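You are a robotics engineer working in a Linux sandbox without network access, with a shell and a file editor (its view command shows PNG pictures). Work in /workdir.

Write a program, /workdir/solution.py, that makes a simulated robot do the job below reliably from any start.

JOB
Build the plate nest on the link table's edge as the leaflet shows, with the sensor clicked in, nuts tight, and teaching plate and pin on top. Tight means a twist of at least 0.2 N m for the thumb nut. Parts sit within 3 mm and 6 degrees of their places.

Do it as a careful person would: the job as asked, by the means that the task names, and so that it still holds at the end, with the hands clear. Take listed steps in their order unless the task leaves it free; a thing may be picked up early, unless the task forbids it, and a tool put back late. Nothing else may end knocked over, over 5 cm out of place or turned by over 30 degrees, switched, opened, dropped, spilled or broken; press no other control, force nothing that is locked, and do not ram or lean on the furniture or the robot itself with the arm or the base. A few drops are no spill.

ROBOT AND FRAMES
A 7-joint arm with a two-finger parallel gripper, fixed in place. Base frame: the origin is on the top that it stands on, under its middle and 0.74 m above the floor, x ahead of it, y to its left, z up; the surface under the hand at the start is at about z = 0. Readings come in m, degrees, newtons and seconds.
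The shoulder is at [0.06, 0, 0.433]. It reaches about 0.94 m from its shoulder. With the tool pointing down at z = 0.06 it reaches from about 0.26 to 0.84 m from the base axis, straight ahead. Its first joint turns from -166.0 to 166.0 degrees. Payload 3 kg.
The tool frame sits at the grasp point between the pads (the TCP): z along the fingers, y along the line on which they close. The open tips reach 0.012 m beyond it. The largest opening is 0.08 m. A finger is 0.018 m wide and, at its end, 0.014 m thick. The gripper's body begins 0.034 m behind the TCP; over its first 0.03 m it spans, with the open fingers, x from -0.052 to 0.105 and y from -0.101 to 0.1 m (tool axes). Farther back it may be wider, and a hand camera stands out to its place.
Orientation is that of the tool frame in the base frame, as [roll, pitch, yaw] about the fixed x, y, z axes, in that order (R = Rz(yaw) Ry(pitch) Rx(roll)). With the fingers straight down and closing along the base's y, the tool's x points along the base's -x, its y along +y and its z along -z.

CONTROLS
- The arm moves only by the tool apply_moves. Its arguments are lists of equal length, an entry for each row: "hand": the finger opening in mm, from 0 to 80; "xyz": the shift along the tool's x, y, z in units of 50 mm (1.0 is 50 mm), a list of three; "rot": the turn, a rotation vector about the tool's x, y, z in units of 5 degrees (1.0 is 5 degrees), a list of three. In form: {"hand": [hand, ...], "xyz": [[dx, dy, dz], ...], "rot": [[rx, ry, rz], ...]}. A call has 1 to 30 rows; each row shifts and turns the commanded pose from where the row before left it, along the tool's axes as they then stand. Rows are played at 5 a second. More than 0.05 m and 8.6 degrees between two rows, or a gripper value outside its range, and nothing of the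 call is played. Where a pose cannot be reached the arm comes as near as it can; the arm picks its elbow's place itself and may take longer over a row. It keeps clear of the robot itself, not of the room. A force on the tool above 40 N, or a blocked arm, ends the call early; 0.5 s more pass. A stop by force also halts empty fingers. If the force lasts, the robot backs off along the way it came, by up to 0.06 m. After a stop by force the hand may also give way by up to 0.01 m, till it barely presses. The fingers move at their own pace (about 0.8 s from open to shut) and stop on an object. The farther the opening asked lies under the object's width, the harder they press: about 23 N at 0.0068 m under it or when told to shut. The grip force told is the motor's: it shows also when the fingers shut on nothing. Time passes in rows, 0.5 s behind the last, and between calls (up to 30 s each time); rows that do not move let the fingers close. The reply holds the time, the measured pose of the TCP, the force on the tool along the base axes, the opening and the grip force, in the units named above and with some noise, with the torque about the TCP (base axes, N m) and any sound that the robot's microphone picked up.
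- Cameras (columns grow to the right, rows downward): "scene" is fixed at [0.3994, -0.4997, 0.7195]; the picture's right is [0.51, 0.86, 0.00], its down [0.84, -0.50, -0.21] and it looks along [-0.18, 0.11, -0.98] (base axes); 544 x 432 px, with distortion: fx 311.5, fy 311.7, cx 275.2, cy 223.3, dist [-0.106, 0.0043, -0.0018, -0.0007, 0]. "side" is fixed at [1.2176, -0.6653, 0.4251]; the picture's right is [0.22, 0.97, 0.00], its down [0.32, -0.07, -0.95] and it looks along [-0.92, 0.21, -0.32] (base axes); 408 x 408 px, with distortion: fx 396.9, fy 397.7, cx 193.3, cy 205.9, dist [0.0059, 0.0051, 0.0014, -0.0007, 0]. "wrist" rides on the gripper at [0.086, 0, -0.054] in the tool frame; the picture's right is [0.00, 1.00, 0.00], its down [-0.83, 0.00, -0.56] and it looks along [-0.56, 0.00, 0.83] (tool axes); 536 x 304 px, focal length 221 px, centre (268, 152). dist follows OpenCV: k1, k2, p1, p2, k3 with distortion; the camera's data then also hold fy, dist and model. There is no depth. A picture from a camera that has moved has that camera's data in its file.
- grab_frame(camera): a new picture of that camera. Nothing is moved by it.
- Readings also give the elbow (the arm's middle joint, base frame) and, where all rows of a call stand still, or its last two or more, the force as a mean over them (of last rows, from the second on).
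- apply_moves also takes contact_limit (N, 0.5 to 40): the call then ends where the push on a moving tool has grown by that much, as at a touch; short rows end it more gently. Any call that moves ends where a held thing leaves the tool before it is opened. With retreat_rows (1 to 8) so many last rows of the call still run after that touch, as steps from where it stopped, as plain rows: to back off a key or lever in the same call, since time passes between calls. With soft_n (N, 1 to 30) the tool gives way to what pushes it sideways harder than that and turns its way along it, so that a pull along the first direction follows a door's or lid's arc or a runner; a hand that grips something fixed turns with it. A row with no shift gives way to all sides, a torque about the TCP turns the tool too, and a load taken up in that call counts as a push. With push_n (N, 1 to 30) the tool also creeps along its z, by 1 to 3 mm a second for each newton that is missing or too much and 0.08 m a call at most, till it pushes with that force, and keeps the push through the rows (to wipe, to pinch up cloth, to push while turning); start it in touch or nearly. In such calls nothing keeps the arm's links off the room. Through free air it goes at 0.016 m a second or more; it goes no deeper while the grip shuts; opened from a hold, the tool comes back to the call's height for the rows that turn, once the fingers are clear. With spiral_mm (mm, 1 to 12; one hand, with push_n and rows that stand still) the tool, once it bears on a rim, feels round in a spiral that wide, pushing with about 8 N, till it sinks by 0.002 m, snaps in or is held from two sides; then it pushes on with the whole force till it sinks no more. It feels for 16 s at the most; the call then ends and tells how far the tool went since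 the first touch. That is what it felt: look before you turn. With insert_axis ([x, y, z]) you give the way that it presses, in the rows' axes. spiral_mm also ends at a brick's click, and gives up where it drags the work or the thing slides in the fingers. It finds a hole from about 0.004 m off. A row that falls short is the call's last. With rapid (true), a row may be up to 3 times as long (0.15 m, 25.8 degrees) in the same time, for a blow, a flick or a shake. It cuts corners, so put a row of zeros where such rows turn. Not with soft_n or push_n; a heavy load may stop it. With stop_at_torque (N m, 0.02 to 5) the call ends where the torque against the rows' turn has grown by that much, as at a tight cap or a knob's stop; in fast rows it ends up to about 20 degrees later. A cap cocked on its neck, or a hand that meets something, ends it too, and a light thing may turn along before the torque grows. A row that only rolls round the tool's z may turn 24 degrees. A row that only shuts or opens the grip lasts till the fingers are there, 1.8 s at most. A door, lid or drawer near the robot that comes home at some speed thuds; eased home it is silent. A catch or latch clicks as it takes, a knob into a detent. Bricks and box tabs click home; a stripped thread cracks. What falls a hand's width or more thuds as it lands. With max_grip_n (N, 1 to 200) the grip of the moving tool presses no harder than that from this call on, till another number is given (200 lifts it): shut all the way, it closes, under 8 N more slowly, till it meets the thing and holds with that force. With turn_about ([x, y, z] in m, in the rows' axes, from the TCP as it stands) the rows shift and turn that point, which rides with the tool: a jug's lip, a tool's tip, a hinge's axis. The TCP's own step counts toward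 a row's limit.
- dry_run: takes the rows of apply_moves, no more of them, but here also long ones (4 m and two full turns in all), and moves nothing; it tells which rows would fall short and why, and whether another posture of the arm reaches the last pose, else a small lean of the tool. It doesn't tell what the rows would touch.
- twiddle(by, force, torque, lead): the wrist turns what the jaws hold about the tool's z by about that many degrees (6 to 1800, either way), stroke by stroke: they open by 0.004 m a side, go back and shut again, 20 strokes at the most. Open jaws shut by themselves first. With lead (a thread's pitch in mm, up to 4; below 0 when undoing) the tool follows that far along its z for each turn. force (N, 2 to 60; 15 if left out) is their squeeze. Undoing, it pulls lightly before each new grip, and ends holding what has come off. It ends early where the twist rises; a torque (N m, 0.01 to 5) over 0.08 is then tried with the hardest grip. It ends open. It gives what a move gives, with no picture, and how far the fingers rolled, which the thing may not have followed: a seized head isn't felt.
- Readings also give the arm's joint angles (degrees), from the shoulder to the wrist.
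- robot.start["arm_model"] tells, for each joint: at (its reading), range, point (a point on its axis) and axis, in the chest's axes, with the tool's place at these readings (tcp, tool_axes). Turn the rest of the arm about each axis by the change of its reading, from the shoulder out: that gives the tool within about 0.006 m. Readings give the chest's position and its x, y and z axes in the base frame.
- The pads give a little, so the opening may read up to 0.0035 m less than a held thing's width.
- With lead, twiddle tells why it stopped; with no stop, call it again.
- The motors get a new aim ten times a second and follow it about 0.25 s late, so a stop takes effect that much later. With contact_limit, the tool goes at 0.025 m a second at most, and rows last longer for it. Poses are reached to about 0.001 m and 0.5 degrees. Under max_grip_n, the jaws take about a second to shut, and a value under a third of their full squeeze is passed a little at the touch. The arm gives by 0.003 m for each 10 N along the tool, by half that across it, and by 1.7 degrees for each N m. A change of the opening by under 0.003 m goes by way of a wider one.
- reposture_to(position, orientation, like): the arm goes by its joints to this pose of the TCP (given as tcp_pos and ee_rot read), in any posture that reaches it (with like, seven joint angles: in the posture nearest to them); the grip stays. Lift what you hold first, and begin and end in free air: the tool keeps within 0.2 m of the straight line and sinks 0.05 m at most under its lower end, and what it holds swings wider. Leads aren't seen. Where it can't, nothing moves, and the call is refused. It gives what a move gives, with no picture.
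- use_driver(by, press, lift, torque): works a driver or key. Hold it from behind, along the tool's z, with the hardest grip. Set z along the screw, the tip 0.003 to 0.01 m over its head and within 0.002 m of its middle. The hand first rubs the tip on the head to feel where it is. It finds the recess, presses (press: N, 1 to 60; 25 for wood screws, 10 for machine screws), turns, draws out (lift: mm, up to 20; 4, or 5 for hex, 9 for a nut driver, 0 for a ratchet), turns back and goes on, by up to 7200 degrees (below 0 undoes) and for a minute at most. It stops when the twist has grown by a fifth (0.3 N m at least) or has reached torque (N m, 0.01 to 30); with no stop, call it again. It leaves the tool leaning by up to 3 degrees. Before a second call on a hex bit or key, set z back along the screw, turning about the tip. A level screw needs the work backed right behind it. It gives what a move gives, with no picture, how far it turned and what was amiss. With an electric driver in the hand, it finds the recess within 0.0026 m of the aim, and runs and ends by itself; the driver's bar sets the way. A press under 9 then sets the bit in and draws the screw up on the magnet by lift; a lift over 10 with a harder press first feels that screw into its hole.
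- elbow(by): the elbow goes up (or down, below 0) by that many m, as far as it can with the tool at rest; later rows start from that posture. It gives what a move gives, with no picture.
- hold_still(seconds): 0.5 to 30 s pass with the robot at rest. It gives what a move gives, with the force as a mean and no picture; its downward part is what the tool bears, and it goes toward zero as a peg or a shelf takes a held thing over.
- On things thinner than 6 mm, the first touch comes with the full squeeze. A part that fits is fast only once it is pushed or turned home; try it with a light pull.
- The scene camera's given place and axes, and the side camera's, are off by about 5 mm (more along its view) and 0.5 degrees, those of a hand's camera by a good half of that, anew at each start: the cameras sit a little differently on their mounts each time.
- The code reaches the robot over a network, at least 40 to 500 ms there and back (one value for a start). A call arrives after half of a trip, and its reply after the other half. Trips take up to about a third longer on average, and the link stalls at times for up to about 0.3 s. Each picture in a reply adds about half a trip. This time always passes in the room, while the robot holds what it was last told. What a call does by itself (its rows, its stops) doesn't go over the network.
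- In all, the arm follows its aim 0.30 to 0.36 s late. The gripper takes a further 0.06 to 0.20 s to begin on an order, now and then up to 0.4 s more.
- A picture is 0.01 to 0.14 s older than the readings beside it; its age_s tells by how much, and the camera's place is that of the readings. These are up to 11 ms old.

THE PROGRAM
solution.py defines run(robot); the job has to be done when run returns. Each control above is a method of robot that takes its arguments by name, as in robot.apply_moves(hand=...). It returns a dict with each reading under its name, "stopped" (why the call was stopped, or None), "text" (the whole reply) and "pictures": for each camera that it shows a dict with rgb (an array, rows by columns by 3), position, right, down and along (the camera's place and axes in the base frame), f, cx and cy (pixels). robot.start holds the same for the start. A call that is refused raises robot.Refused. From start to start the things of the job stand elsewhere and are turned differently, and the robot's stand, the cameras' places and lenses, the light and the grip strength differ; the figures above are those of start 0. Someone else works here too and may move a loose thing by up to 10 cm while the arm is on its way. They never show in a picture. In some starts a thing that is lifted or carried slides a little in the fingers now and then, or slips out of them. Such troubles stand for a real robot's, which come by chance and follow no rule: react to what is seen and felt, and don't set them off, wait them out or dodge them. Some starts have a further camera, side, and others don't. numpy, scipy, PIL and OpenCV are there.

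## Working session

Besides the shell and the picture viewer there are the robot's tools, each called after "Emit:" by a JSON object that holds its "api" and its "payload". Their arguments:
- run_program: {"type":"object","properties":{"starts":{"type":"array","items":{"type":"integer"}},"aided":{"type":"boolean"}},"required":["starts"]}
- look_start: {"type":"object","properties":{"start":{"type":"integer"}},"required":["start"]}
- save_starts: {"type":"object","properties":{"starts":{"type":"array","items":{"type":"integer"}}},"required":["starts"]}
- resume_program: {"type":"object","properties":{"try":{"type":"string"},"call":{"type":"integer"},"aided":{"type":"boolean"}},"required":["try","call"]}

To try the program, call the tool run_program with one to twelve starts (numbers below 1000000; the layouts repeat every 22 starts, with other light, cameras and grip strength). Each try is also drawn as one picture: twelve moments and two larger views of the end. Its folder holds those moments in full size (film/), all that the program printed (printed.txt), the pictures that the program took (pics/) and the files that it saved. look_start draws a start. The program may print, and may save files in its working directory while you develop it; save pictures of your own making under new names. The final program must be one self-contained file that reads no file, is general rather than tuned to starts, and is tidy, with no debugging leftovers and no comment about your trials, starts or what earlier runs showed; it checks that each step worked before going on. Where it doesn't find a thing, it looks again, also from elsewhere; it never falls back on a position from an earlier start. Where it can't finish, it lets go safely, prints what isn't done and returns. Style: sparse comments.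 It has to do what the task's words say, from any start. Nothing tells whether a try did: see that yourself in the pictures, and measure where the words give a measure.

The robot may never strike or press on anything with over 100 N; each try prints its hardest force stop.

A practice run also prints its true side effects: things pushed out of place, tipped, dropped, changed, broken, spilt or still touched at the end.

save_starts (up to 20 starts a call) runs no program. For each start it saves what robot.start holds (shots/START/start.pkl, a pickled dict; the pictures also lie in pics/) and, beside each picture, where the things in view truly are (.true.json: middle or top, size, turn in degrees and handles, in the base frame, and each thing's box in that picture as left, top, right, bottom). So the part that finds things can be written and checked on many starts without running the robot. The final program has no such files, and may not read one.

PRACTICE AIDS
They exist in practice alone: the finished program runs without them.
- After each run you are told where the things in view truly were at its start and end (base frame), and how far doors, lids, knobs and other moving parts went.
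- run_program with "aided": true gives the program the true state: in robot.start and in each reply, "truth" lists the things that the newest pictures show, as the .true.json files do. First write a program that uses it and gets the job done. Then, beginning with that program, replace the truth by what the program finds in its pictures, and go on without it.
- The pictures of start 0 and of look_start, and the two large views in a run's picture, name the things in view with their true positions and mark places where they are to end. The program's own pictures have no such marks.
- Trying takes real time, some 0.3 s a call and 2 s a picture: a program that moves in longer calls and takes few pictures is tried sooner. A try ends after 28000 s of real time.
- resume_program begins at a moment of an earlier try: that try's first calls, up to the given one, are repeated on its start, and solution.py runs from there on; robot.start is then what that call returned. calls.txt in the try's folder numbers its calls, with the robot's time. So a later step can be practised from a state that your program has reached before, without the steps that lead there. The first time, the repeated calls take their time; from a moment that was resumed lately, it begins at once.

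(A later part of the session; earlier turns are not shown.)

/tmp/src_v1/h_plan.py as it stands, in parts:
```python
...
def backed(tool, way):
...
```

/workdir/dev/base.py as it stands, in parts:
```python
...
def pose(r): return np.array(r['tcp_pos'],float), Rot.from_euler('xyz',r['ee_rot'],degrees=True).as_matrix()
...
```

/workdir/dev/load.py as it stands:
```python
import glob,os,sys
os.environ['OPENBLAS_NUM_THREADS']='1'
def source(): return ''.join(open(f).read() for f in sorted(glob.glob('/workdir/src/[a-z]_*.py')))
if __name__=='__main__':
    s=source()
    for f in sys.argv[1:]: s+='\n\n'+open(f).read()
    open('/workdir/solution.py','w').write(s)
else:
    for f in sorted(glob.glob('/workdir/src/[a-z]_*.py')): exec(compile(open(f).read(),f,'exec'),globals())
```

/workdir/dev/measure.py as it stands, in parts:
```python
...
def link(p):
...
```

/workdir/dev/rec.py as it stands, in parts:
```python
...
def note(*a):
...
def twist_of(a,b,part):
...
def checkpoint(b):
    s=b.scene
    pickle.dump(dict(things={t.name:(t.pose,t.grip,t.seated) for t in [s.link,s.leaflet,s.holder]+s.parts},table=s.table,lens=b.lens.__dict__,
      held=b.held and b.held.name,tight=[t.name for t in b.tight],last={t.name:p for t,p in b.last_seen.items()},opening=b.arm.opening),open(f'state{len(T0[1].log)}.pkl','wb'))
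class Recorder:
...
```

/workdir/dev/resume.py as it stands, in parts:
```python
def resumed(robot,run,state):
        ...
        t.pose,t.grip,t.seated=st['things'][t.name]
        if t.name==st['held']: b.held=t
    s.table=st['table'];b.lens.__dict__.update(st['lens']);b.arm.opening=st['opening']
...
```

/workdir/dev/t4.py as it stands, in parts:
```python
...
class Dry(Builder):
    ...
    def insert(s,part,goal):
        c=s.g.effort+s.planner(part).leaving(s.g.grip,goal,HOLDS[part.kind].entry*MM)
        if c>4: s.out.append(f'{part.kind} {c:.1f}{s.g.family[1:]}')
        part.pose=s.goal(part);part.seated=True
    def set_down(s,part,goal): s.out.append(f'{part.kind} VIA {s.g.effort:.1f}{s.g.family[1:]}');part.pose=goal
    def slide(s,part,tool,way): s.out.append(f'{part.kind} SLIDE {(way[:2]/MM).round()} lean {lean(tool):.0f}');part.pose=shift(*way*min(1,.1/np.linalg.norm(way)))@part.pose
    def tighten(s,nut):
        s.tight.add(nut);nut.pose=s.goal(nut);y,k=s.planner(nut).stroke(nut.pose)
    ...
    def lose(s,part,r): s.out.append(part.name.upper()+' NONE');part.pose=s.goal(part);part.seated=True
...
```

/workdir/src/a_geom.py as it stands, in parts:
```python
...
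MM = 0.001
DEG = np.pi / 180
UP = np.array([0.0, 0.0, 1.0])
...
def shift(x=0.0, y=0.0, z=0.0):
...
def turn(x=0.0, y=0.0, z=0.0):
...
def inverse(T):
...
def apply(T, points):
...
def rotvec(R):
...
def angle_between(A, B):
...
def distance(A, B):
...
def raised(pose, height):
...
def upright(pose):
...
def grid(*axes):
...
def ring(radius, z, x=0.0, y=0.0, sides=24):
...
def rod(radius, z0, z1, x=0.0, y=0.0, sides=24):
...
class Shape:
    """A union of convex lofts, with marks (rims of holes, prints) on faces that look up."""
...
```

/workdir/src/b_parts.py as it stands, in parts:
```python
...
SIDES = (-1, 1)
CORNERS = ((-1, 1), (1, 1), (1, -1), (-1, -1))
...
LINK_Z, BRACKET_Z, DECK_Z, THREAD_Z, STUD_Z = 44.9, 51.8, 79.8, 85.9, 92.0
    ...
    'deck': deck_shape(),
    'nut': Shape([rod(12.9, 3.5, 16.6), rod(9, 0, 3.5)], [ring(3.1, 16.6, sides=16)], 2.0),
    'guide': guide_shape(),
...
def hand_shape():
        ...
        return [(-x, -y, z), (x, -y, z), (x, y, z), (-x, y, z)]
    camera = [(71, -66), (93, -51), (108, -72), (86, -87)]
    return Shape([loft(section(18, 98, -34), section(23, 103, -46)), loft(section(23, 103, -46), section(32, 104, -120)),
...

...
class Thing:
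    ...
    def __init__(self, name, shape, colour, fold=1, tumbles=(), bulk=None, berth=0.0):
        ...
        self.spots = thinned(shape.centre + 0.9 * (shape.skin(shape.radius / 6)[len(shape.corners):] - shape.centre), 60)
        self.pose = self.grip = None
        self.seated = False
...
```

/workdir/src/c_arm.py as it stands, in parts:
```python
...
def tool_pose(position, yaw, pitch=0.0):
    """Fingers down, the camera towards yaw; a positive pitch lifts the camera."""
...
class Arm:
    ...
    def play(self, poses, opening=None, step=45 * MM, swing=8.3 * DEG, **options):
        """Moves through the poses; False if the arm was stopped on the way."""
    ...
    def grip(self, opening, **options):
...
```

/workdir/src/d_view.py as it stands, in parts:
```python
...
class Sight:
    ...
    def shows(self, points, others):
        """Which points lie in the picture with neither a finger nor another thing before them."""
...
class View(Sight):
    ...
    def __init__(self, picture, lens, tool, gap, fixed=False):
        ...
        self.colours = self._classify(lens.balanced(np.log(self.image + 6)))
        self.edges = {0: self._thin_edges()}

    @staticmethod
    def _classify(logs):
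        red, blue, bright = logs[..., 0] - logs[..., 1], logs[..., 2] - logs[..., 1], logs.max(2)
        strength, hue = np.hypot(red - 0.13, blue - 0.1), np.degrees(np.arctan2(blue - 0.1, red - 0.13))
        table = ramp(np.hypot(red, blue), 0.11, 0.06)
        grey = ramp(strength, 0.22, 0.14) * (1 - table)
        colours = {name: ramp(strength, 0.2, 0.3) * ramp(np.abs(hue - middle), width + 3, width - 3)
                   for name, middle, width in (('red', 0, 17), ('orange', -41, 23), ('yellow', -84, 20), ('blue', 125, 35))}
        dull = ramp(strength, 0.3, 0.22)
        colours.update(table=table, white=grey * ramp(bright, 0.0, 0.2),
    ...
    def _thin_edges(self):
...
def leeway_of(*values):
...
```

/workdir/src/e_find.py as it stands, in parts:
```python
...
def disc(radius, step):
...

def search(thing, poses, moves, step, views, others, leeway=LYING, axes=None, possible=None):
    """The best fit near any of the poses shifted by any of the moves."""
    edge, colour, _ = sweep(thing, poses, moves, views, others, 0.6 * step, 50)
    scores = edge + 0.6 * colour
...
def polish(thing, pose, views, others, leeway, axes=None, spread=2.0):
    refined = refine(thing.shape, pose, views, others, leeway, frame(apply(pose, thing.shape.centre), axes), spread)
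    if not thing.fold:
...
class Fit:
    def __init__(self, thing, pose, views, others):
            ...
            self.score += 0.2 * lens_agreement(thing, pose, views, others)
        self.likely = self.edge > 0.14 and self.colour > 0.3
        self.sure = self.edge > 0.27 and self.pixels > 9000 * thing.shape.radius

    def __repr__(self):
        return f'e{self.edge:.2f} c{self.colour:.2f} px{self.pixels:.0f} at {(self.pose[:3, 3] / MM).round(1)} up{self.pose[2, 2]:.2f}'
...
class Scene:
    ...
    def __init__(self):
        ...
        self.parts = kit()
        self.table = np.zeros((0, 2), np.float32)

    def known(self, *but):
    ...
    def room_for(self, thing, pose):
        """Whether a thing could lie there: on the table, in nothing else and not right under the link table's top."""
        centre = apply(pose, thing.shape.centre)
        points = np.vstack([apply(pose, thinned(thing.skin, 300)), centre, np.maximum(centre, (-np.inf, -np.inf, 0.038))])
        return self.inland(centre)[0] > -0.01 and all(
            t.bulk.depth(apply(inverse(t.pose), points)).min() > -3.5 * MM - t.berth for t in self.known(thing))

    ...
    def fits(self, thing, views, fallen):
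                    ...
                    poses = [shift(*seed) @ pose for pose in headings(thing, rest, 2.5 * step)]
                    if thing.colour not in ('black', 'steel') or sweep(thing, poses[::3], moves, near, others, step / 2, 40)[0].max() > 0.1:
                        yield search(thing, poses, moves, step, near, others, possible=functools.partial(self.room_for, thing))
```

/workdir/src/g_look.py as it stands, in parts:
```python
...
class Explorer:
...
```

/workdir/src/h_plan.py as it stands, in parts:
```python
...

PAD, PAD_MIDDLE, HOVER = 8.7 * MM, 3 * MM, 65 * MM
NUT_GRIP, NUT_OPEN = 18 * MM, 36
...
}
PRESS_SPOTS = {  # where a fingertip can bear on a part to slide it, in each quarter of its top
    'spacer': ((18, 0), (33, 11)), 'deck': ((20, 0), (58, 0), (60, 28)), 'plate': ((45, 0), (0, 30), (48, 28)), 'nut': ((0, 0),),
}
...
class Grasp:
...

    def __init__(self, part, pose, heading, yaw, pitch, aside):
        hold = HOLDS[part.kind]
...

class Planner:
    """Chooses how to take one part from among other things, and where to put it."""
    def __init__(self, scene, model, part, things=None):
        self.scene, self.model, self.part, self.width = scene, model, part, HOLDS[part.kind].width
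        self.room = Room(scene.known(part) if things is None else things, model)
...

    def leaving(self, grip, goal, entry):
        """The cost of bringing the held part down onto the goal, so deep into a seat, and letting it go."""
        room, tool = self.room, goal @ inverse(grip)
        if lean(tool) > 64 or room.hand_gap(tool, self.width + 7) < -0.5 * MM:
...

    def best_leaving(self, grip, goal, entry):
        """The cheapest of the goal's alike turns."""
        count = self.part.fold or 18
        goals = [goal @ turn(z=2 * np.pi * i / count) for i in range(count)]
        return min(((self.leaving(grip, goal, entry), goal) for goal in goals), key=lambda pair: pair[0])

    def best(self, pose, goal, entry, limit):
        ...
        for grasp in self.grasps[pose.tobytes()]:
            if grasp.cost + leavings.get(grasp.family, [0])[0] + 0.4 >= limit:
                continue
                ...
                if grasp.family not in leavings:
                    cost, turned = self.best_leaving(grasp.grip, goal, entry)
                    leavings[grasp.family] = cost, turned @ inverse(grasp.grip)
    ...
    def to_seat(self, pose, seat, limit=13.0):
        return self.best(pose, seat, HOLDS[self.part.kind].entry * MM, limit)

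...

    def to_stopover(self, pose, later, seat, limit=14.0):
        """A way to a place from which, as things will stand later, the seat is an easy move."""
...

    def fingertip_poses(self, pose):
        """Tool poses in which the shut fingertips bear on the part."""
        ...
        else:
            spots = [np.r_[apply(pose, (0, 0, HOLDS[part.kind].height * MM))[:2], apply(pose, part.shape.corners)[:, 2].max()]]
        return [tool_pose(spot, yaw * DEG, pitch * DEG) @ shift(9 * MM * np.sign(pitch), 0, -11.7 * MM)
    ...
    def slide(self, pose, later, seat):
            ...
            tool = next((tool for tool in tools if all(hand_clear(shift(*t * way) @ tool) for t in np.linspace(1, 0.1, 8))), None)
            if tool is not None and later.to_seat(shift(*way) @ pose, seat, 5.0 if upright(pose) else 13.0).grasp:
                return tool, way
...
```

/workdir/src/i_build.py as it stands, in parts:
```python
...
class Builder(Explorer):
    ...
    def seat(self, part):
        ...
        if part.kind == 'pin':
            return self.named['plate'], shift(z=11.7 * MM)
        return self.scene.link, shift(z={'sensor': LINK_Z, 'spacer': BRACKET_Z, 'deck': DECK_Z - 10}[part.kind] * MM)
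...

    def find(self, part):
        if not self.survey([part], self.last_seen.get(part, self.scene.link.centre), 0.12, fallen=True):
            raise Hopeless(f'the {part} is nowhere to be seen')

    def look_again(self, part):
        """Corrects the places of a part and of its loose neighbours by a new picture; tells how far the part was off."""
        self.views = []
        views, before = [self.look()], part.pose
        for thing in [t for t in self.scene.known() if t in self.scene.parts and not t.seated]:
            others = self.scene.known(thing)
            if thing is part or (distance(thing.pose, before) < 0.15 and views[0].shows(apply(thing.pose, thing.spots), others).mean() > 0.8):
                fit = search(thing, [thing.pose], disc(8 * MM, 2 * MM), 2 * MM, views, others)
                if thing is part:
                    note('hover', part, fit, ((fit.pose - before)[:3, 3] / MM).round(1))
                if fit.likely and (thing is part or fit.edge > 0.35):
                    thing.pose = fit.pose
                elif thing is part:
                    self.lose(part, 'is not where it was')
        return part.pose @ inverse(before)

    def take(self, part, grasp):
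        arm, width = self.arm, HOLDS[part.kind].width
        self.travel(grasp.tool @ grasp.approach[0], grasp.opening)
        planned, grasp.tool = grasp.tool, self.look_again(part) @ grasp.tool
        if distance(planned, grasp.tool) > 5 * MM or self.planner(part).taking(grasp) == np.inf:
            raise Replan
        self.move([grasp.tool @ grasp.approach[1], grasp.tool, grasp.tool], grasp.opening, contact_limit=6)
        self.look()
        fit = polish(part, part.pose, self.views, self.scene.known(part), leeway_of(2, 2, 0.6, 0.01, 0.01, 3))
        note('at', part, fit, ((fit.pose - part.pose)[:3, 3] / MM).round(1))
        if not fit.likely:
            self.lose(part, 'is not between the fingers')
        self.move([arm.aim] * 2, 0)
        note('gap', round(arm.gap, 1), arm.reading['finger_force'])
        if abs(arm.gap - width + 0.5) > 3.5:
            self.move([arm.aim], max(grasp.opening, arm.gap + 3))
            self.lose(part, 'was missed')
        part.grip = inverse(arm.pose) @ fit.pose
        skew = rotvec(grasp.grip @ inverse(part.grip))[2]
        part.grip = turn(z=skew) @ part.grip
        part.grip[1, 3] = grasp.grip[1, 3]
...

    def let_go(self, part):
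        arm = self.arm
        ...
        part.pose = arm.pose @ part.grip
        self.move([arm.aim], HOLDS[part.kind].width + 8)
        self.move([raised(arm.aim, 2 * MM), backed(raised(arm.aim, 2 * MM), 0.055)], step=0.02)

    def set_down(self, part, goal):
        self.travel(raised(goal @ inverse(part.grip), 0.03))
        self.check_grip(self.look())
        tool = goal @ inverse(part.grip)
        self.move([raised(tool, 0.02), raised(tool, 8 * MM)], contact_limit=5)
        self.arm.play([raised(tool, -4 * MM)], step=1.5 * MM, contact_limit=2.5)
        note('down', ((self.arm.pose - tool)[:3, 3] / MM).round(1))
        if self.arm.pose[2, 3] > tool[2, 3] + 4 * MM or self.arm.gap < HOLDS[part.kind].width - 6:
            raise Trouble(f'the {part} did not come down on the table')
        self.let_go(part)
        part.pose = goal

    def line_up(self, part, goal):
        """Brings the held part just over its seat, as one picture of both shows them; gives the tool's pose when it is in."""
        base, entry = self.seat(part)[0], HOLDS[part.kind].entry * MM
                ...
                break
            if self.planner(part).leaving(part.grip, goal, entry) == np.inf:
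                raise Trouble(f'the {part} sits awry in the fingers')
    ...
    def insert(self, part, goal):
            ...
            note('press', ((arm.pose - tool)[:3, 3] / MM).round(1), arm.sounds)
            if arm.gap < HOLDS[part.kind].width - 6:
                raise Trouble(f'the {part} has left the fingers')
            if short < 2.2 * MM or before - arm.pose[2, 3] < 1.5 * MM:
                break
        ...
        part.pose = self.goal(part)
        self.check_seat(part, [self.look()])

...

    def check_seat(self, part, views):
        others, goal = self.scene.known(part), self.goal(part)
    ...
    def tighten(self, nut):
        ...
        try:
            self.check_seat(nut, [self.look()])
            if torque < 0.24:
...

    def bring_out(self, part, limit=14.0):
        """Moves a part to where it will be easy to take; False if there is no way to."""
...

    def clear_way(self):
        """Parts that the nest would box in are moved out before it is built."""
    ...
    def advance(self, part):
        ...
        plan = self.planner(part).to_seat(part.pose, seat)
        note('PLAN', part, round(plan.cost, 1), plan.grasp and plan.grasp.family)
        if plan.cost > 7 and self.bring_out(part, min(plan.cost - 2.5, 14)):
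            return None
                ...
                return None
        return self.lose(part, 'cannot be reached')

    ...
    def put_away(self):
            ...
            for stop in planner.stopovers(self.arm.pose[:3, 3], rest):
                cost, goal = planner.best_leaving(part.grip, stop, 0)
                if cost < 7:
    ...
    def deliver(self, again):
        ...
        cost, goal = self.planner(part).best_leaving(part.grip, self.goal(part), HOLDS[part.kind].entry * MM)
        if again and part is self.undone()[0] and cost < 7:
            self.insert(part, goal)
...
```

```bash
cd /workdir && sed -n '/^\[79\]/,/^\[91\]/p' runs/017_start3/notes.txt | cut -c1-200; python3 dev/calls.py 017_start3 80-92 | cut -c1-230; grep -n -i -E "thud|left the tool|SLID|TROUBLE" runs/017_start0/notes.txt | cut -c1-200; python3 - <<'E'
import pickle
for s in (0,3,9,19):
  L=pickle.load(open(f'/workdir/runs/017_start{s}/log.pkl','rb'))['log']
  print(s,[(i+1,r['heard']) for i,(n,kw,r,t) in enumerate(L) if not isinstance(r,str) and r.get('heard')], [r['time'] for n,kw,r,t in L if not isinstance(r,str) and 'time' in r][-1])
E
```

```text
[79] hover spacer e0.73 c0.98 px599 at [492.4 296.2  -0. ] up1.00 [-0. -0. -0.]
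[81] at spacer e0.69 c0.98 px1406 at [492.1 296.2  -0.5] up1.00 [-0.3 -0.  -0.5]
[82] STOP apply_moves stopped in row 1: the force on the tool passed its limit at 40 N (the readings are from after the stop); the commanded pose is now the measu
[82] TROUBLE the arm was stopped on its way
[84] PLAN spacer 0.6 (180, 0, 0)
[88] hover spacer e0.78 c0.98 px606 at [494.4 296.3  -0. ] up1.00 [ 2.   0.2 -0. ]
[90] at spacer e0.72 c0.98 px1399 at [494.1 296.5  -0.6] up1.00 [-0.2  0.2 -0.6]
[91] gap 43.8 43.9
80 apply_ 3 {'contact_limit': 6} t196.5 [493.4 297.   12.5] z [-0. -0. -1.] F [0.3, 0.3, 3.1] T [-0.06, 0.05, 0.0] gap 57.6  
81 grab_frame 
82 apply_ 2 {} t198.0 [493.6 297.1  12.7] z [-0. -0. -1.] F [-0.2, 0.1, 0.1] T [-0.01, 0.01, 0.03] gap 56.7  stopped in row 1: the force on the tool passed its limit at 
83 apply_ 2 {} t199.8 [493.8 297.9  38. ] z [-0. -0. -1.] F [0.2, -0.3, -1.3] T [0.01, 0.0, -0.01] gap 43.9  
84 apply_ 2 {} t200.9 [494.1 296.9  62.4] z [ 0.  0. -1.] F [-0.6, -0.2, -1.8] T [-0.03, 0.01, 0.01] gap 43.9  
85 apply_ 2 {} t202.5 [493.8 297.  119.7] z [ 0.  0. -1.] F [-0.3, 1.3, 0.4] T [0.0, 0.01, -0.02] gap 57.9  
86 repost 0 {} t203.5 [492.4 296.6 120.2] z [ 0.  0. -1.] F [-0.3, 0.5, -0.5] T [0.01, -0.03, -0.02] gap 57.9  
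87 apply_ 3 {} t204.8 [491.8 296.3  78. ] z [ 0.  0. -1.] F [-0.7, -0.3, -0.1] T [-0.02, 0.03, 0.01] gap 57.9  
88 grab_frame 
89 apply_ 3 {'contact_limit': 6} t208.8 [493.1 294.7  13.3] z [ 0.  0. -1.] F [-0.6, -0.1, 0.0] T [0.03, -0.02, 0.02] gap 57.9  
90 grab_frame 
91 apply_ 2 {} t210.6 [493.  294.6  13.5] z [ 0. -0. -1.] F [0.7, -0.3, 0.9] T [0.2, 0.07, -0.03] gap 43.8  
92 apply_ 5 {} t212.3 [493.6 296.8  65.5] z [ 0. -0. -1.] F [0.1, 0.8, -2.0] T [0.0, -0.01, 0.0] gap 43.8  
24:[26] STOP reposture_to the held thing left the tool; the commanded pose is now the measured one
25:[26] TROUBLE the arm was stopped on its way
39:[53] grip SLID e0.07 c0.84 px805 at [ 300.8 -350.1  112. ] up1.00 [-0.2, -0.1, -0.0, 0.1, -0.1, 0.3] loose e0.74 [-0.2, -0.0, 4.1, 0.1, -0.0, 0.0]
51:[68] slid [ 0.3 -0.1  0.7] [-1.6 -3.9  0. ] [ -50. -188.    0.]
58:[78] slid [-0.8 -0.1  0.7] [-0.8 -5.4 -0.2] [ -50. -188.    0.]
65:[88] slid [0.5 0.  0.6] [-0.3 -2.5 -0.1] [ -50. -188.    0.]
72:[98] slid [0.2 0.1 0.6] [-0.6 -3.7  0.4] [ -50. -188.    0.]
79:[108] slid [0.2 0.1 0.6] [-17.4 -68.7   0.1] [ -50. -188.    0.]
179:[318] TROUBLE the second black guide is not where it was
204:[365] STOP apply_moves stopped in row 1: the held thing left the tool; the commanded pose is now the measured one
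205:[365] TROUBLE the arm was stopped on its way
0 [(26, 'thud'), (40, 'snap')] 940.9
3 [(67, 'snap')] 1206.7
9 [(33, 'snap')] 520.0
19 [(32, 'snap'), (42, 'pop'), (49, 'snap')] 1446.6
```

```bash
cd /workdir && cat dev/t10.py dev/t11.py dev/draw.py
```

```text
from data import *
from draw import draw
from montage import montage
import time
run='017_start19';sc=state_of(run,346);p=sc.parts[-1];p.pose=None
calls=[i for i,*_ in logged(run)[1] if 345<=i<=400]
V={c:view_of(run,c) for c in calls}
true=np.array([.526,-.386,.008])
ims=[];lab=[]
for c,v in V.items():
    if v.shows(true[None],sc.known())[0]:
        poses=[shift(*true*(1,1,0))@q for q in headings(p,p.rests[1],3*MM)]
        f=search(p,poses,disc(6*MM,1.5*MM),1.5*MM,[v],sc.known());print(c,round(np.linalg.norm(v.eye-true),2),f,f.pose[:3,2].round(2))
        h=int(v.focal*.04/apply(v.inverse,true)[2]);ims.append(cv2.resize(draw(v,[p],[],6,(v.project(true[None])[0],h),[f.pose]),(300,300)));lab.append(c)
montage([np.clip(i*1.3,0,255).astype('u1') for i in ims],5,'view/m.png',lab)
for cs in (calls[:1],calls[:4],calls[:12]):
    t0=time.time();F=sorted(sc.fits(p,[V[c] for c in cs],True),key=lambda f:-f.score);print(cs,round(time.time()-t0))
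    for f in [f for f in F if sc.room_for(p,f.pose)][:6]: print('   ',f,np.linalg.norm(apply(f.pose,p.shape.centre)-true)<.01)
from data import *
from montage import montage
A=[];B=[];lab=[]
for run,c,pos in [('017_start19',345,(526,-386,8)),('017_start19',357,(526,-386,8)),('017_start19',361,(526,-386,8)),('017_start19',310,(475,-270,25)),('017_start19',329,(475,-270,25)),('017_start19',334,(350,-400,170)),('017_start3',342,(483,651,25)),('017_start0',389,(398,-444,25))]:
    v=view_of(run,c);P=np.array(pos)*MM;h=int(v.focal*.035/apply(v.inverse,P)[2]);u=v.project(P[None])[0]
    lo=np.clip((u-h).astype(int),0,v.size-2*h);im=v.image[lo[1]:lo[1]+2*h,lo[0]:lo[0]+2*h]
    l=np.log(im+6);g=(l[...,0]+l[...,2])/2-l[...,1];g=g-np.median(g)
    r=lambda x:cv2.resize(x,(200,200),interpolation=cv2.INTER_CUBIC)
    A.append(r(np.clip(im[...,::-1]*1.4,0,255).astype('u1')));B.append(r(cv2.cvtColor(np.clip(90+g*900,0,255).astype('u1'),cv2.COLOR_GRAY2BGR)));lab.append(c)
montage(A+B,8,'view/m.png',lab*2)
from load import *
def draw(view,things,others=None,zoom=1,box=None,poses=None):
    im=np.clip(view.image[:,:,::-1],0,255).astype('u1');lo=np.zeros(2,int)
    if box is not None:
        c,h=box;lo=np.clip((np.array(c)-h).astype(int),0,view.size-2*h);im=im[lo[1]:lo[1]+2*h,lo[0]:lo[0]+2*h]
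    im=cv2.resize(im,None,fx=zoom,fy=zoom,interpolation=cv2.INTER_CUBIC)
    for i,t in enumerate(things):
        pose=t.pose if poses is None else poses[i]
        p,n,l=view.outline(t.shape,pose,[o for o in (things if others is None else others) if o is not t])
        for u in (view.project(p)-lo+.5)*zoom-.5: cv2.circle(im,tuple(u.round().astype(int)),1 if zoom>2 else 0,(255,0,255) if t.colour!='red' else (255,255,0),-1)
    return im
```

```bash
cd /workdir && python3 - <<'E'
import re
def sub(f,a,b,n=1):
    s=open('src/'+f).read();assert s.count(a)>=1,(f,a);open('src/'+f,'w').write(s.replace(a,b) if n==0 else s.replace(a,b,n))
sub('b_parts.py',"Shape([rod(12.9, 3.5, 16.6), rod(9, 0, 3.5)], [ring(3.1, 16.6, sides=16)], 2.0)","Shape([rod(12.4, 3.5, 16.7), rod(8.8, 0, 3.5)], [ring(3.1, 16.7, sides=16)], 2.0)")
sub('d_view.py',"""        self.edges = {0: self._thin_edges()}

""","""        self.edges = {0: self._thin_edges()}

    @functools.cached_property
    def tints(self):
        \"\"\"The same view with only its tints, in which shiny steel has a plain outline on the green table.\"\"\"
        twin, logs = copy.copy(self), np.log(self.image + 6)
        twin.image = np.dstack([np.clip(150 + 400 * (logs @ np.float32([0.5, -1, 0.5])), 0, 255)] * 3)
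        twin.edges = {0: twin._thin_edges()}
        return twin

""")
sub('e_find.py',"""def search(thing, poses, moves, step, views, others, leeway=LYING, axes=None, possible=None):
    \"\"\"The best fit near any of the poses shifted by any of the moves.\"\"\"
    edge, colour, _ = sweep(thing, poses, moves, views, others, 0.6 * step, 50)""","""def suited(views, thing, pose):
    on_table = thing.colour == 'steel' and not upright(pose) and pose[2, 3] < 12 * MM
    return [view.tints for view in views] if on_table else views


def search(thing, poses, moves, step, views, others, leeway=LYING, axes=None, possible=None):
    \"\"\"The best fit near any of the poses shifted by any of the moves.\"\"\"
    edge, colour, _ = sweep(thing, poses, moves, suited(views, thing, poses[0]), others, 0.6 * step, 50)""")
sub('e_find.py',"""    refined = refine(thing.shape""","""    views = suited(views, thing, pose)
    refined = refine(thing.shape""")
sub('e_find.py',"sweep(thing, poses[::3], moves, near, others, step / 2, 40)","sweep(thing, poses[::3], moves, suited(near, thing, rest), others, step / 2, 40)")
E
python3 dev/t10.py
```

```text
345 0.16 e0.27 c0.77 px207 at [ 507.5 -402.4    7.9] up0.00 [0.75 0.66 0.  ]
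357 0.19 e0.24 c0.78 px187 at [ 507.7 -402.     7.9] up0.00 [0.76 0.65 0.  ]
361 0.47 e0.25 c0.85 px97 at [ 503.5 -403.4    7.9] up0.00 [0.78 0.63 0.  ]
363 0.48 e0.21 c0.84 px91 at [ 505.  -405.9    7.9] up0.00 [0.76 0.66 0.  ]
372 0.53 e0.26 c0.85 px97 at [ 506.  -400.3    7.9] up0.00 [0.77 0.64 0.  ]
[345] 4
    e0.27 c0.78 px206 at [ 507.2 -402.6    7.9] up-0.00 True
    e0.26 c0.77 px209 at [ 507.5 -402.3    7.9] up0.00 True
    e0.11 c0.75 px51 at [ 345.  -256.7    0. ] up1.00 False
    e0.09 c0.76 px94 at [ 391.8 -274.5    7.9] up0.00 False
    e0.31 c0.00 px19 at [ 330.  -452.5   59.7] up0.00 False
    e0.28 c0.00 px21 at [ 399.2 -400.4    7.9] up0.00 False
[345, 349, 353, 357] 7
    e0.25 c0.79 px396 at [ 507.6 -402.4    7.9] up-0.00 True
    e0.24 c0.79 px407 at [ 507.1 -402.2    7.9] up0.00 True
    e0.11 c0.69 px353 at [ 378.1 -326.5    7.9] up-0.00 False
    e0.31 c0.00 px19 at [ 330.  -452.5   59.7] up0.00 False
    e0.28 c0.00 px21 at [ 399.2 -400.4    7.9] up0.00 False
    e0.07 c0.40 px330 at [ 245.3 -277.9   52.8] up-0.00 False
[345, 349, 353, 357, 359, 361, 363, 365, 367, 369, 372, 375] 14
    e0.25 c0.81 px498 at [ 507.5 -402.2    7.9] up0.00 True
    e0.23 c0.72 px90 at [  86.9 -505.1    7.9] up-0.00 False
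    e0.20 c0.66 px91 at [  86.9 -497.4    7.9] up-0.00 False
    e0.18 c0.71 px76 at [  91.9 -569.7    7.9] up-0.00 False
    e0.10 c0.87 px157 at [  98.4 -523.4    0. ] up1.00 False
    e0.15 c0.67 px55 at [  70.5 -280.3    7.9] up0.00 False
```

View /workdir/view/m.png

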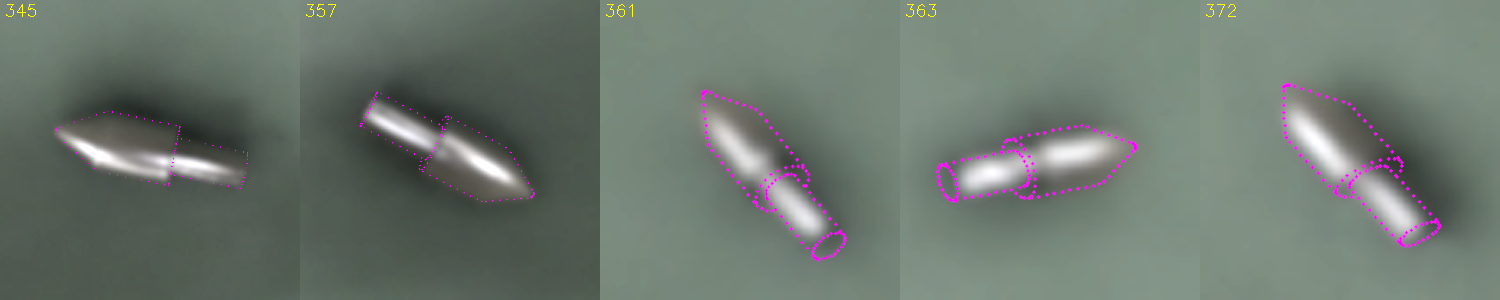

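```bash
cd /workdir && for b in 0.01 0.7 1.1; do sed -i -E "s/twin.image = .*/twin.image = np.dstack([cv2.GaussianBlur(150 + 400 * (logs @ np.float32([0.5, -1, 0.5])), (0, 0), $b).clip(0, 255)] * 3)/" src/d_view.py; echo $b; python3 dev/t10.py | head -8 | cut -c1-60; done
```

```text
0.01
345 0.16 e0.27 c0.77 px207 at [ 507.5 -402.4    7.9] up0.00 
357 0.19 e0.24 c0.78 px187 at [ 507.7 -402.     7.9] up0.00 
361 0.47 e0.25 c0.85 px97 at [ 503.5 -403.4    7.9] up0.00 [
363 0.48 e0.21 c0.84 px91 at [ 505.  -405.9    7.9] up0.00 [
372 0.53 e0.26 c0.85 px97 at [ 506.  -400.3    7.9] up0.00 [
[345] 4
    e0.27 c0.78 px206 at [ 507.2 -402.6    7.9] up-0.00 True
    e0.26 c0.77 px209 at [ 507.5 -402.3    7.9] up0.00 True
0.7
345 0.16 e0.27 c0.78 px209 at [ 507.5 -402.3    7.9] up0.00 
357 0.19 e0.26 c0.78 px187 at [ 507.2 -401.9    7.9] up0.00 
361 0.47 e0.26 c0.85 px98 at [ 503.7 -403.3    7.9] up0.00 [
363 0.48 e0.23 c0.84 px91 at [ 505.2 -406.     7.9] up0.00 [
372 0.53 e0.26 c0.85 px97 at [ 506.  -400.4    7.9] up0.00 [
[345] 4
    e0.28 c0.78 px206 at [ 507.4 -402.5    7.9] up-0.00 True
    e0.27 c0.78 px209 at [ 507.4 -402.3    7.9] up0.00 True
1.1
345 0.16 e0.27 c0.78 px209 at [ 507.4 -402.4    7.9] up0.00 
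357 0.19 e0.27 c0.79 px187 at [ 507.6 -402.2    7.9] up0.00 
361 0.47 e0.26 c0.86 px98 at [ 504.2 -403.4    7.9] up0.00 [
363 0.48 e0.23 c0.84 px91 at [ 505.3 -405.9    7.9] up0.00 [
372 0.53 e0.26 c0.85 px97 at [ 506.1 -400.3    7.9] up-0.00 
[345] 3
    e0.28 c0.78 px206 at [ 507.3 -402.4    7.9] up-0.00 True
    e0.27 c0.78 px209 at [ 507.4 -402.4    7.9] up0.00 True
```

```bash
cd /workdir && cat > /tmp/ed.py <<'E'
def sub(f,a,b,n=1):
    s=open('/workdir/src/'+f).read();assert s.count(a)>=1,(f,a);open('/workdir/src/'+f,'w').write(s.replace(a,b) if n==0 else s.replace(a,b,n))
def between(f,a,b,new):
    s=open('/workdir/src/'+f).read();i=s.index(a);j=s.index(b,i+1) if b else len(s);open('/workdir/src/'+f,'w').write(s[:i]+new+s[j:])
E
python3 - <<'E'
exec(open('/tmp/ed.py').read())
between('d_view.py',"        twin.image = ","        return twin","""        twin.image = np.dstack([np.clip(150 + 400 * (logs @ np.float32([0.5, -1, 0.5])), 0, 255)] * 3)
        twin.edges = {0: 1.35 * twin._thin_edges()}
""")
sub('e_find.py',"""        self.likely = self.edge > 0.14 and self.colour > 0.3
        self.sure = self.edge > 0.27 and self.pixels > 9000 * thing.shape.radius
""","""        self.sure = self.edge > 0.27 and self.pixels > 9000 * thing.shape.radius
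        self.likely = (self.edge > 0.14 and self.colour > 0.3) or (self.sure and self.edge > 0.45 and thing.kind != 'guide')
""")
sub('b_parts.py',"self.pose = self.grip = None","self.pose = self.grip = self.width = None")
sub('b_parts.py',"camera = [(71, -66), (93, -51), (108, -72), (86, -87)]","camera = [(71, -66), (95, -50), (110, -71), (86, -87)]")
between('h_plan.py',"PAD, PAD_MIDDLE","PRESS_SPOTS",'''def across(*headings):
    return [turn(z=heading * DEG)[:3, 1] for heading in headings]


PAD, PAD_MIDDLE, HOVER = 8.7 * MM, 3 * MM, 65 * MM
NUT_GRIP, NUT_OPEN = 18 * MM, 36
ALL_ROUND, LENGTHWISE = across(*range(0, 360, 15)), (UP, -UP)
Hold = collections.namedtuple('Hold', 'width middle floor axes asides')
HOLDS = {  # in mm: where the pads take a part, what they must stay above, how they close and how far aside they may sit
    'sensor': Hold(15.8, (0, 0, 26), 8, ALL_ROUND, (0, 3, 6)),
    'spacer': Hold(43.6, (0, 0, 10), 0, across(0, 180), (0, 10, 20, 30)),
    'deck': Hold(49.8, (0, 0, 5), 0, across(0, 180), (0, 10, 20)),
    'nut': Hold(25.8, (0, 0, 11), 0, ALL_ROUND, (0, 3, 6)),
    'guide': Hold(21.8, (0, 0, 24), 12, across(0, 90, 180, 270), (0, 4, 8, 11)),
    'plate': Hold(28.0, (0, 0, 20), 7.2, ALL_ROUND, (0, 3, 6)),
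    'pin': Hold(16.0, (0, 0, 29), 18, ALL_ROUND, (0, 3, 6)),
}
TOWS = {  # further holds, good only for getting a part into the open
    'sensor': [Hold(35.0, (0, 0, 17.5), 0, LENGTHWISE, (0, 3))],
    'deck': [Hold(36.5, (i * 56.7, j * 40, 5), 0, across(90, 270), (0,)) for i, j in CORNERS],
    'nut': [Hold(16.7, (0, 0, 8.3), 0, LENGTHWISE, (0, 3, 6))],
    'guide': [Hold(42.6, (0, 0, 21.3), 0, LENGTHWISE, (0, 3))],
}
ENTRY = {  # how deep a part goes into its place
    'sensor': BRACKET_Z - LINK_Z, 'spacer': STUD_Z - BRACKET_Z, 'deck': STUD_Z - DECK_Z + 10, 'nut': STUD_Z - THREAD_Z,
    'guide': 12, 'plate': 10, 'pin': 19,
}
''')
between('h_plan.py',"    def __init__(self, part, pose, heading","class Planner",'''    def __init__(self, part, pose, hold, axis, pitch, aside):
        closing, self.width, self.tows = pose[:3, :3] @ axis, hold.width, hold is not HOLDS[part.kind]
        yaw = np.arctan2(-closing[0], closing[1])
        floor = apply(pose, part.shape.corners)[:, 2].min() + hold.floor * MM * upright(pose)
        middle = apply(pose, np.array(hold.middle) * MM) + aside * MM * np.array([np.cos(yaw), np.sin(yaw), 0])
        middle[2] = max(middle[2], floor + PAD * (abs(np.sin(pitch * DEG)) + np.cos(pitch * DEG)) + 2.6 * MM)
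        self.tool = backed(tool_pose(middle, yaw, pitch * DEG), PAD_MIDDLE)
        self.grip = inverse(self.tool) @ pose
        self.family = (hold.middle, tuple(axis) if part.fold or not upright(pose) else (), pitch, aside)
        self.cost = 0.04 * abs(pitch) + 0.003 * max(abs(pitch) - 20, 0) ** 2 + 1.5 * abs(aside) / max(*hold.asides, 1)
        self.cost += self.tows * (2.5 + 0.04 * abs(pitch))
        self.opening = self.approach = self.exit = self.effort = None

    @classmethod
    def all(cls, part, pose):
        pitches = (-30, -20, -10, -5, 0, 5, 10, 20, 30, 37, 44) if upright(pose) else (-34, -28, -20, -10, 0, 10, 20, 30, 38, 45)
        found = [cls(part, pose, hold, axis, pitch, aside)
                 for hold in [HOLDS[part.kind]] + TOWS.get(part.kind, []) for axis in hold.axes if abs(pose[2, :3] @ axis) < 0.13
                 for pitch in pitches for aside in {side * a for a in hold.asides for side in SIDES}]
        return sorted(found, key=lambda grasp: grasp.cost)


''')
sub('h_plan.py',"self.scene, self.model, self.part, self.width = scene, model, part, HOLDS[part.kind].width","self.scene, self.model, self.part = scene, model, part")
s=open('src/h_plan.py').read();i=s.index('class Planner');s=s[:i]+s[i:].replace('self.width','grasp.width');open('src/h_plan.py','w').write(s)
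sub('h_plan.py',"""    def leaving(self, grip, goal, entry):
        \"\"\"The cost of bringing the held part down onto the goal, so deep into a seat, and letting it go.\"\"\"
        room, tool = self.room, goal @ inverse(grip)""","""    def leaving(self, grasp, goal, entry):
        \"\"\"The cost of bringing the held part down onto the goal, so deep into a seat, and letting it go.\"\"\"
        room, tool = self.room, goal @ inverse(grasp.grip)""")
sub('h_plan.py',"def best_leaving(self, grip, goal, entry):","def best_leaving(self, grasp, goal, entry):")
sub('h_plan.py',"count = self.part.fold or 18","count = self.part.fold or 24")
sub('h_plan.py',"self.leaving(grip, goal, entry), goal)","self.leaving(grasp, goal, entry), goal)")
sub('h_plan.py',"self.best_leaving(grasp.grip, goal, entry)","self.best_leaving(grasp, goal, entry)")
sub('h_plan.py',"if grasp.cost + leavings.get(grasp.family, [0])[0] + 0.4 >= limit:","if grasp.cost + leavings.get(grasp.family, [0])[0] + 0.4 >= limit or (entry and grasp.tows):")
sub('h_plan.py',"HOLDS[self.part.kind].entry * MM","ENTRY[self.part.kind] * MM")
between('h_plan.py',"    def to_stopover","    def fingertip_poses",'''    def to_stopover(self, pose, rest, later, seat, limit):
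        """A way to a place where, as things will stand later, the part is handy."""
        for stop in later.stopovers(pose[:3, 3], rest):
            plan = self.best(pose, stop, 0, limit)
            if plan.grasp and later.handy(plan.goal, seat):
                return plan
        return NO_PLAN

    def handy(self, pose, seat):
        """Whether the part is easy to seat from there or, if it lies on its side, to stand up."""
        return (self.to_seat(pose, seat, 5) if upright(pose) else self.to_stopover(pose, np.eye(4), self, seat, 10)).grasp

''')
sub('h_plan.py',"apply(pose, (0, 0, HOLDS[part.kind].height * MM))[:2]","apply(pose, np.array(HOLDS[part.kind].middle) * MM)[:2]")
sub('h_plan.py',"later.to_seat(shift(*way) @ pose, seat, 5.0 if upright(pose) else 13.0).grasp","later.handy(shift(*way) @ pose, seat)")
sub('h_plan.py',"'deck': ((20, 0), (58, 0), (60, 28)), ","'deck': ((20, 0), (58, 0)), ")

f='i_build.py'
sub(f,"shift(z=11.7 * MM)","shift(z=10.8 * MM)")
between(f,"    def find(self","    def let_go",'''    def find(self, part):
        """Looks for a part, first in its seat if it was last seen near there."""
        last, goal = self.last_seen.get(part, self.scene.link.centre), self.goal(part)
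        if part in self.last_seen and np.linalg.norm((last - goal[:3, 3])[:2]) < 0.04:
            part.pose = goal
            fit = self.look_closer(part) and self.seat_fit(part, leeway_of(3, 3, 3, 4, 4, 4))
            note('in seat?', fit)
            part.pose = fit.pose if fit and fit.likely and fit.sure else None
        if not self.survey([part], last, 0.12, fallen=True):
            raise Hopeless(f'the {part} is nowhere to be seen')

    def look_again(self, part):
        """Corrects the places of a part and of its loose neighbours by a new picture; tells how far the part was off."""
        self.views = []
        views, before = [self.look()], part.pose

        def nearby(thing):
            return search(thing, [thing.pose], disc(8 * MM, 2 * MM), 2 * MM, views, self.scene.known(thing))

        for thing in self.scene.known(part):
            if thing in self.scene.parts and not thing.seated and distance(thing.pose, before) < 0.15:
                if views[0].shows(apply(thing.pose, thing.spots), self.scene.known(thing)).mean() > 0.8:
                    fit = nearby(thing)
                    thing.pose = fit.pose if fit.likely and fit.edge > 0.35 else thing.pose
        fits = [nearby(part), polish(part, before, views, self.scene.known(part), LYING)]
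        if max(fit.edge for fit in fits) < 0.27:
            fits += [fit for fit in self.scene.fits(part, views, False) if fit.edge > 0.35 and self.scene.room_for(part, fit.pose)]
        fit = max(fits, key=lambda fit: (fit.likely, fit.score))
        note('hover', part, fit, ((fit.pose - before)[:3, 3] / MM).round(1))
        if not fit.likely:
            self.scene.letdowns.append((part.kind, part.centre))
            self.lose(part, 'is not where it was')
        part.pose = fit.pose
        return part.pose @ inverse(before)

    def holding(self):
        return self.arm.gap > self.held.width - 6

    def check_hold(self):
        if not self.holding():
            raise Trouble(f'the {self.held} has left the fingers')

    def take(self, part, grasp):
        arm = self.arm
        self.travel(grasp.tool @ grasp.approach[0], grasp.opening)
        planned, grasp.tool = grasp.tool, self.look_again(part) @ grasp.tool
        if distance(planned, grasp.tool) > 5 * MM or angle_between(planned, grasp.tool) > 20 * DEG \\
                or self.planner(part).taking(grasp) == np.inf:
            raise Replan
        self.move([grasp.tool @ grasp.approach[1], grasp.tool, grasp.tool], grasp.opening, contact_limit=6)
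        self.look()
        fit = polish(part, part.pose, self.views, self.scene.known(part), leeway_of(2, 2, 0.6, 0.01, 0.01, 3))
        note('at', part, fit, ((fit.pose - part.pose)[:3, 3] / MM).round(1), 'arm', ((inverse(grasp.tool) @ arm.pose)[:3, 3] / MM).round(1))
        if not fit.likely:
            self.lose(part, 'is not between the fingers')
        if not arm.play([arm.aim] * 2, 0) or abs(arm.gap - grasp.width + 0.5) > 3.5:
            note('gap', arm.gap)
            arm.grip(max(grasp.opening, arm.gap + 3))
            self.lose(part, 'was missed')
        note('gap', round(arm.gap, 1), arm.reading['finger_force'])
        part.grip = inverse(arm.pose) @ fit.pose
        skew = rotvec(grasp.grip @ inverse(part.grip))[2]
        part.grip = turn(z=skew) @ part.grip
        part.grip[1, 3] = grasp.grip[1, 3]
        self.held, self.views, part.seated, part.width = part, [], False, grasp.width
        out = shift(*grasp.exit) @ raised(arm.aim, 2 * MM)
        self.move([raised(arm.aim, 2 * MM), out, raised(out, 0.05)], step=0.02)
        self.check_hold()

    def check_grip(self, view):
        """Finds how the held part sits in the fingers; it may have slid down or swung."""
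        part, tool, others = self.held, self.arm.pose, self.scene.known(self.held)
        self.check_hold()
        firm, steps = leeway_of(1, 1, 0.5, 1, 1, 1.5), np.arange(-12, 13, 2) * MM
        swings = [tool @ turn(y=angle * DEG) @ part.grip for angle in range(-24, 25, 4)]
        fits = [(0.0, polish(part, part.pose, [view], others, firm)),
                (0.06, search(part, [part.pose], grid([0], [0], np.arange(-15, -1, 1.5) * MM), 1.5 * MM, [view], others, firm)),
                (0.17, search(part, swings, grid(steps, [0], steps) @ tool[:3, :3].T, 2 * MM, [view], others,
                              leeway_of(3, 0.7, 3, 1, 5, 1.5), tool[:3, :3]))]
        handicap, fit = max(fits, key=lambda pair: pair[1].edge - pair[0])
        note('grip', 'SLID' * (handicap > 0), *[f'e{f.edge:.2f} {twist_of(inverse(tool) @ f.pose, part.grip, part)}' for _, f in fits])
        part.pose, part.grip = fit.pose, inverse(tool) @ fit.pose

''')
sub(f,"self.move([arm.aim], HOLDS[part.kind].width + 8)","self.move([arm.aim], part.width + 8)")
between(f,"    def set_down","    def line_up",'''    def set_down(self, part, goal):
        self.travel(raised(goal @ inverse(part.grip), 0.03))
        self.check_grip(self.look())
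        tool, early = goal @ inverse(part.grip), 3 * MM + 0.1 * part.shape.radius
        self.move([raised(tool, 0.02), raised(tool, early + 3 * MM)], contact_limit=5)
        self.arm.play([raised(tool, -3 * MM)], step=1.5 * MM, contact_limit=2.5)
        note('down', ((self.arm.pose - tool)[:3, 3] / MM).round(1))
        self.check_hold()
        if self.arm.pose[2, 3] > tool[2, 3] + early:
            raise Trouble(f'the {part} did not come down on the table')
        self.let_go(part)
        part.pose = goal

''')
sub(f,"HOLDS[part.kind].entry","ENTRY[part.kind]",0)
sub(f,".leaving(part.grip, goal, entry)",".leaving(part, goal, entry)")
sub(f,"best_leaving(part.grip,","best_leaving(part,",0)
sub(f,"""            if arm.gap < HOLDS[part.kind].width - 6:
                raise Trouble(f'the {part} has left the fingers')
            if short""","""            self.check_hold()
            if short""")
sub(f,"self.check_seat(part, [self.look()])","self.check_seat(part)")
sub(f,"self.check_seat(nut, [self.look()])","self.check_seat(nut)")
between(f,"    def check_seat","    def tighten",'''    def seat_fit(self, part, leeway):
        """How the part sits in its seat, or on the way down to it."""
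        others, goal = self.scene.known(part), self.goal(part)
        moves = grid([0], [0], np.arange(3, ENTRY[part.kind] + 5, 1.5) * MM)
        down = polish(part, goal, self.views, others, leeway_of(0.7, 0.7, 1, 1.5, 1.5, 2))
        proud = search(part, [goal], moves, 1.5 * MM, self.views, others, leeway)
        note('seat', part, down, ((down.pose - goal)[:3, 3] / MM).round(1), round(angle_between(down.pose, goal) / DEG, 1), f'proud e{proud.edge:.2f}', ((proud.pose - goal)[:3, 3] / MM).round(1))
        return proud if proud.edge > down.edge + 0.05 else down

    def check_seat(self, part):
        """Looks whether the part is in its place; in doubt, also from another side."""
        goal = part.pose = self.goal(part)
        for look in (self.look, lambda: self.look_closer(part)):
            look()
            fit = self.seat_fit(part, leeway_of(1, 1, 3, 2, 2, 2))
            off = (fit.pose - goal)[:3, 3]
            part.seated = fit.edge > 0.14 and max(np.hypot(*off[:2]), off[2]) < 2.5 * MM and angle_between(fit.pose, goal) < 4.5 * DEG
            if part.seated:
                return
        if fit.edge < 0.2:
            self.lose(part, 'is not in its place')
        part.pose = fit.pose
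        raise Trouble(f'the {part} is not right down in its place')

''')
between(f,"    def bring_out","    def clear_way",'''    def bring_out(self, part, direct=np.inf):
        """Moves a part to where it will be handy, if that is safer than the direct way to its seat; tells whether it did."""
        now, later, seat, stuck = self.planner(part), self.planner_in_turn(part), self.goal(part), direct == np.inf
        plan = now.to_stopover(part.pose, np.eye(4), later, seat, min(direct - 2.5, 14))
        if stuck and not plan.grasp and not upright(part.pose):
            sides = [rest for rest in part.rests if abs(rest[2, 2]) < 0.5]
            plan = now.to_stopover(part.pose, max(sides, key=lambda rest: rest[2, :3] @ part.pose[2, :3]), later, seat, 14)
        slide = now.slide(part.pose, later, seat) if stuck and plan.cost > 11 else None
        note('OUT', part, round(plan.cost, 1), plan.grasp and (plan.grasp.tows, plan.grasp.family[2:]), slide and slide[1])
        if slide:
            self.slide(part, *slide)
        elif plan.grasp:
            self.take(part, plan.grasp)
            self.set_down(part, plan.goal)
        return bool(slide or plan.grasp)

''')
sub(f,"plan.grasp and plan.grasp.family)","plan.grasp and plan.grasp.family[2:])")
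sub(f,"self.bring_out(part, min(plan.cost - 2.5, 14))","self.bring_out(part, plan.cost)")
sub(f,"        return self.lose(part, 'cannot be reached')","        self.scene.letdowns.append((part.kind, part.centre))\n        return self.lose(part, 'cannot be reached')")
sub(f,"            if arm.gap < HOLDS[part.kind].width - 6:\n                self.held, self.views,","            if not self.holding():\n                self.held, self.views,")
sub(f,"if again and part is self.undone()[0] and cost < 7:","if again and part is self.undone()[0] and part.width == HOLDS[part.kind].width and cost < 9:")
sub('e_find.py',"        self.table = np.zeros((0, 2), np.float32)\n","        self.table, self.letdowns = np.zeros((0, 2), np.float32), []\n")
sub('e_find.py',"""        centre = apply(pose, thing.shape.centre)
        points = np.vstack([apply(pose, thinned""","""        centre = apply(pose, thing.shape.centre)
        if sum(kind == thing.kind and np.linalg.norm(centre - place) < 0.015 for kind, place in self.letdowns) > 2:
            return False
        points = np.vstack([apply(pose, thinned""")
E
sed -i 's/s.planner(part).leaving(s.g.grip,goal,HOLDS\[part.kind\].entry\*MM)/s.planner(part).leaving(s.g,goal,ENTRY[part.kind]*MM)/; s/family\[1:\]/family[2:]/g; s/{part.kind} VIA /{part.kind} {"TOW" if s.g.tows else "VIA"} up{goal[2,2]:.0f} /' dev/t4.py
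sed -i "s/t.name:(t.pose,t.grip,t.seated)/t.name:(t.pose,t.grip,t.seated)/; s/opening=b.arm.opening)/opening=b.arm.opening,width=b.held and b.held.width)/" dev/rec.py
sed -i "s/if t.name==st\['held'\]: b.held=t/if t.name==st['held']: b.held=t;t.width=st.get('width') or HOLDS[t.kind].width/" dev/resume.py
grep -n "HOLDS\[" src/i_build.py | cut -c1-140
(python3 dev/t4.py 0 4 9 14 1 2 3 5 6 7 8 > /tmp/t4a.txt 2>&1 &  python3 dev/t4.py 18 20 11 10 12 13 15 16 17 19 21 > /tmp/t4b.txt 2>&1; wait); cat /tmp/t4a.txt /tmp/t4b.txt
```

```text
244:                if abs(arm.gap - HOLDS['nut'].width) > 4:
365:        if again and part is self.undone()[0] and part.width == HOLDS[part.kind].width and cost < 9:
0 24s nut VIA up1 3.3(20, -3); |; deck TOW up1 4.5(10, 0)
4 20s |; spacer 6.0(0, 30)
9 57s |; spacer SLIDE [-112.    0.] lean 24; deck 4.5(10, -20)
14 73s nut VIA up1 2.4(20, 0); |; deck TOW up1 3.4(5, 0); THIRD BLACK GUIDE NONE
1 75s guide VIA up1 3.1(-10, 11); |; sensor 5.2(30, -3)
2 64s |
3 20s guide VIA up1 1.3(20, 0); |; guide 5.2(-30, 8)
5 55s |; nut 4.3(30, 0)
6 56s |; spacer 4.4(-20, 30)
7 53s pin VIA up1 2.1(5, -3); |
8 28s |
18 53s |; deck TOW up1 2.8(0, 0)
20 51s guide VIA up1 3.6(20, -11); |; deck TOW up1 3.9(5, 0)
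11 71s |; SECOND NUT NONE; guide 5.4(30, -4)
10 41s nut VIA up1 2.7(0, 3); |
12 34s guide VIA up1 2.3(10, -4); |
13 71s |; pin 4.0(30, 0)
15 41s guide VIA up1 3.0(10, -8); |
16 64s nut VIA up1 1.6(20, 0); |
17 41s |; guide 5.4(20, -11); plate 5.2(30, 0)
19 30s |
21 27s guide VIA up1 1.9(10, -4); |
```

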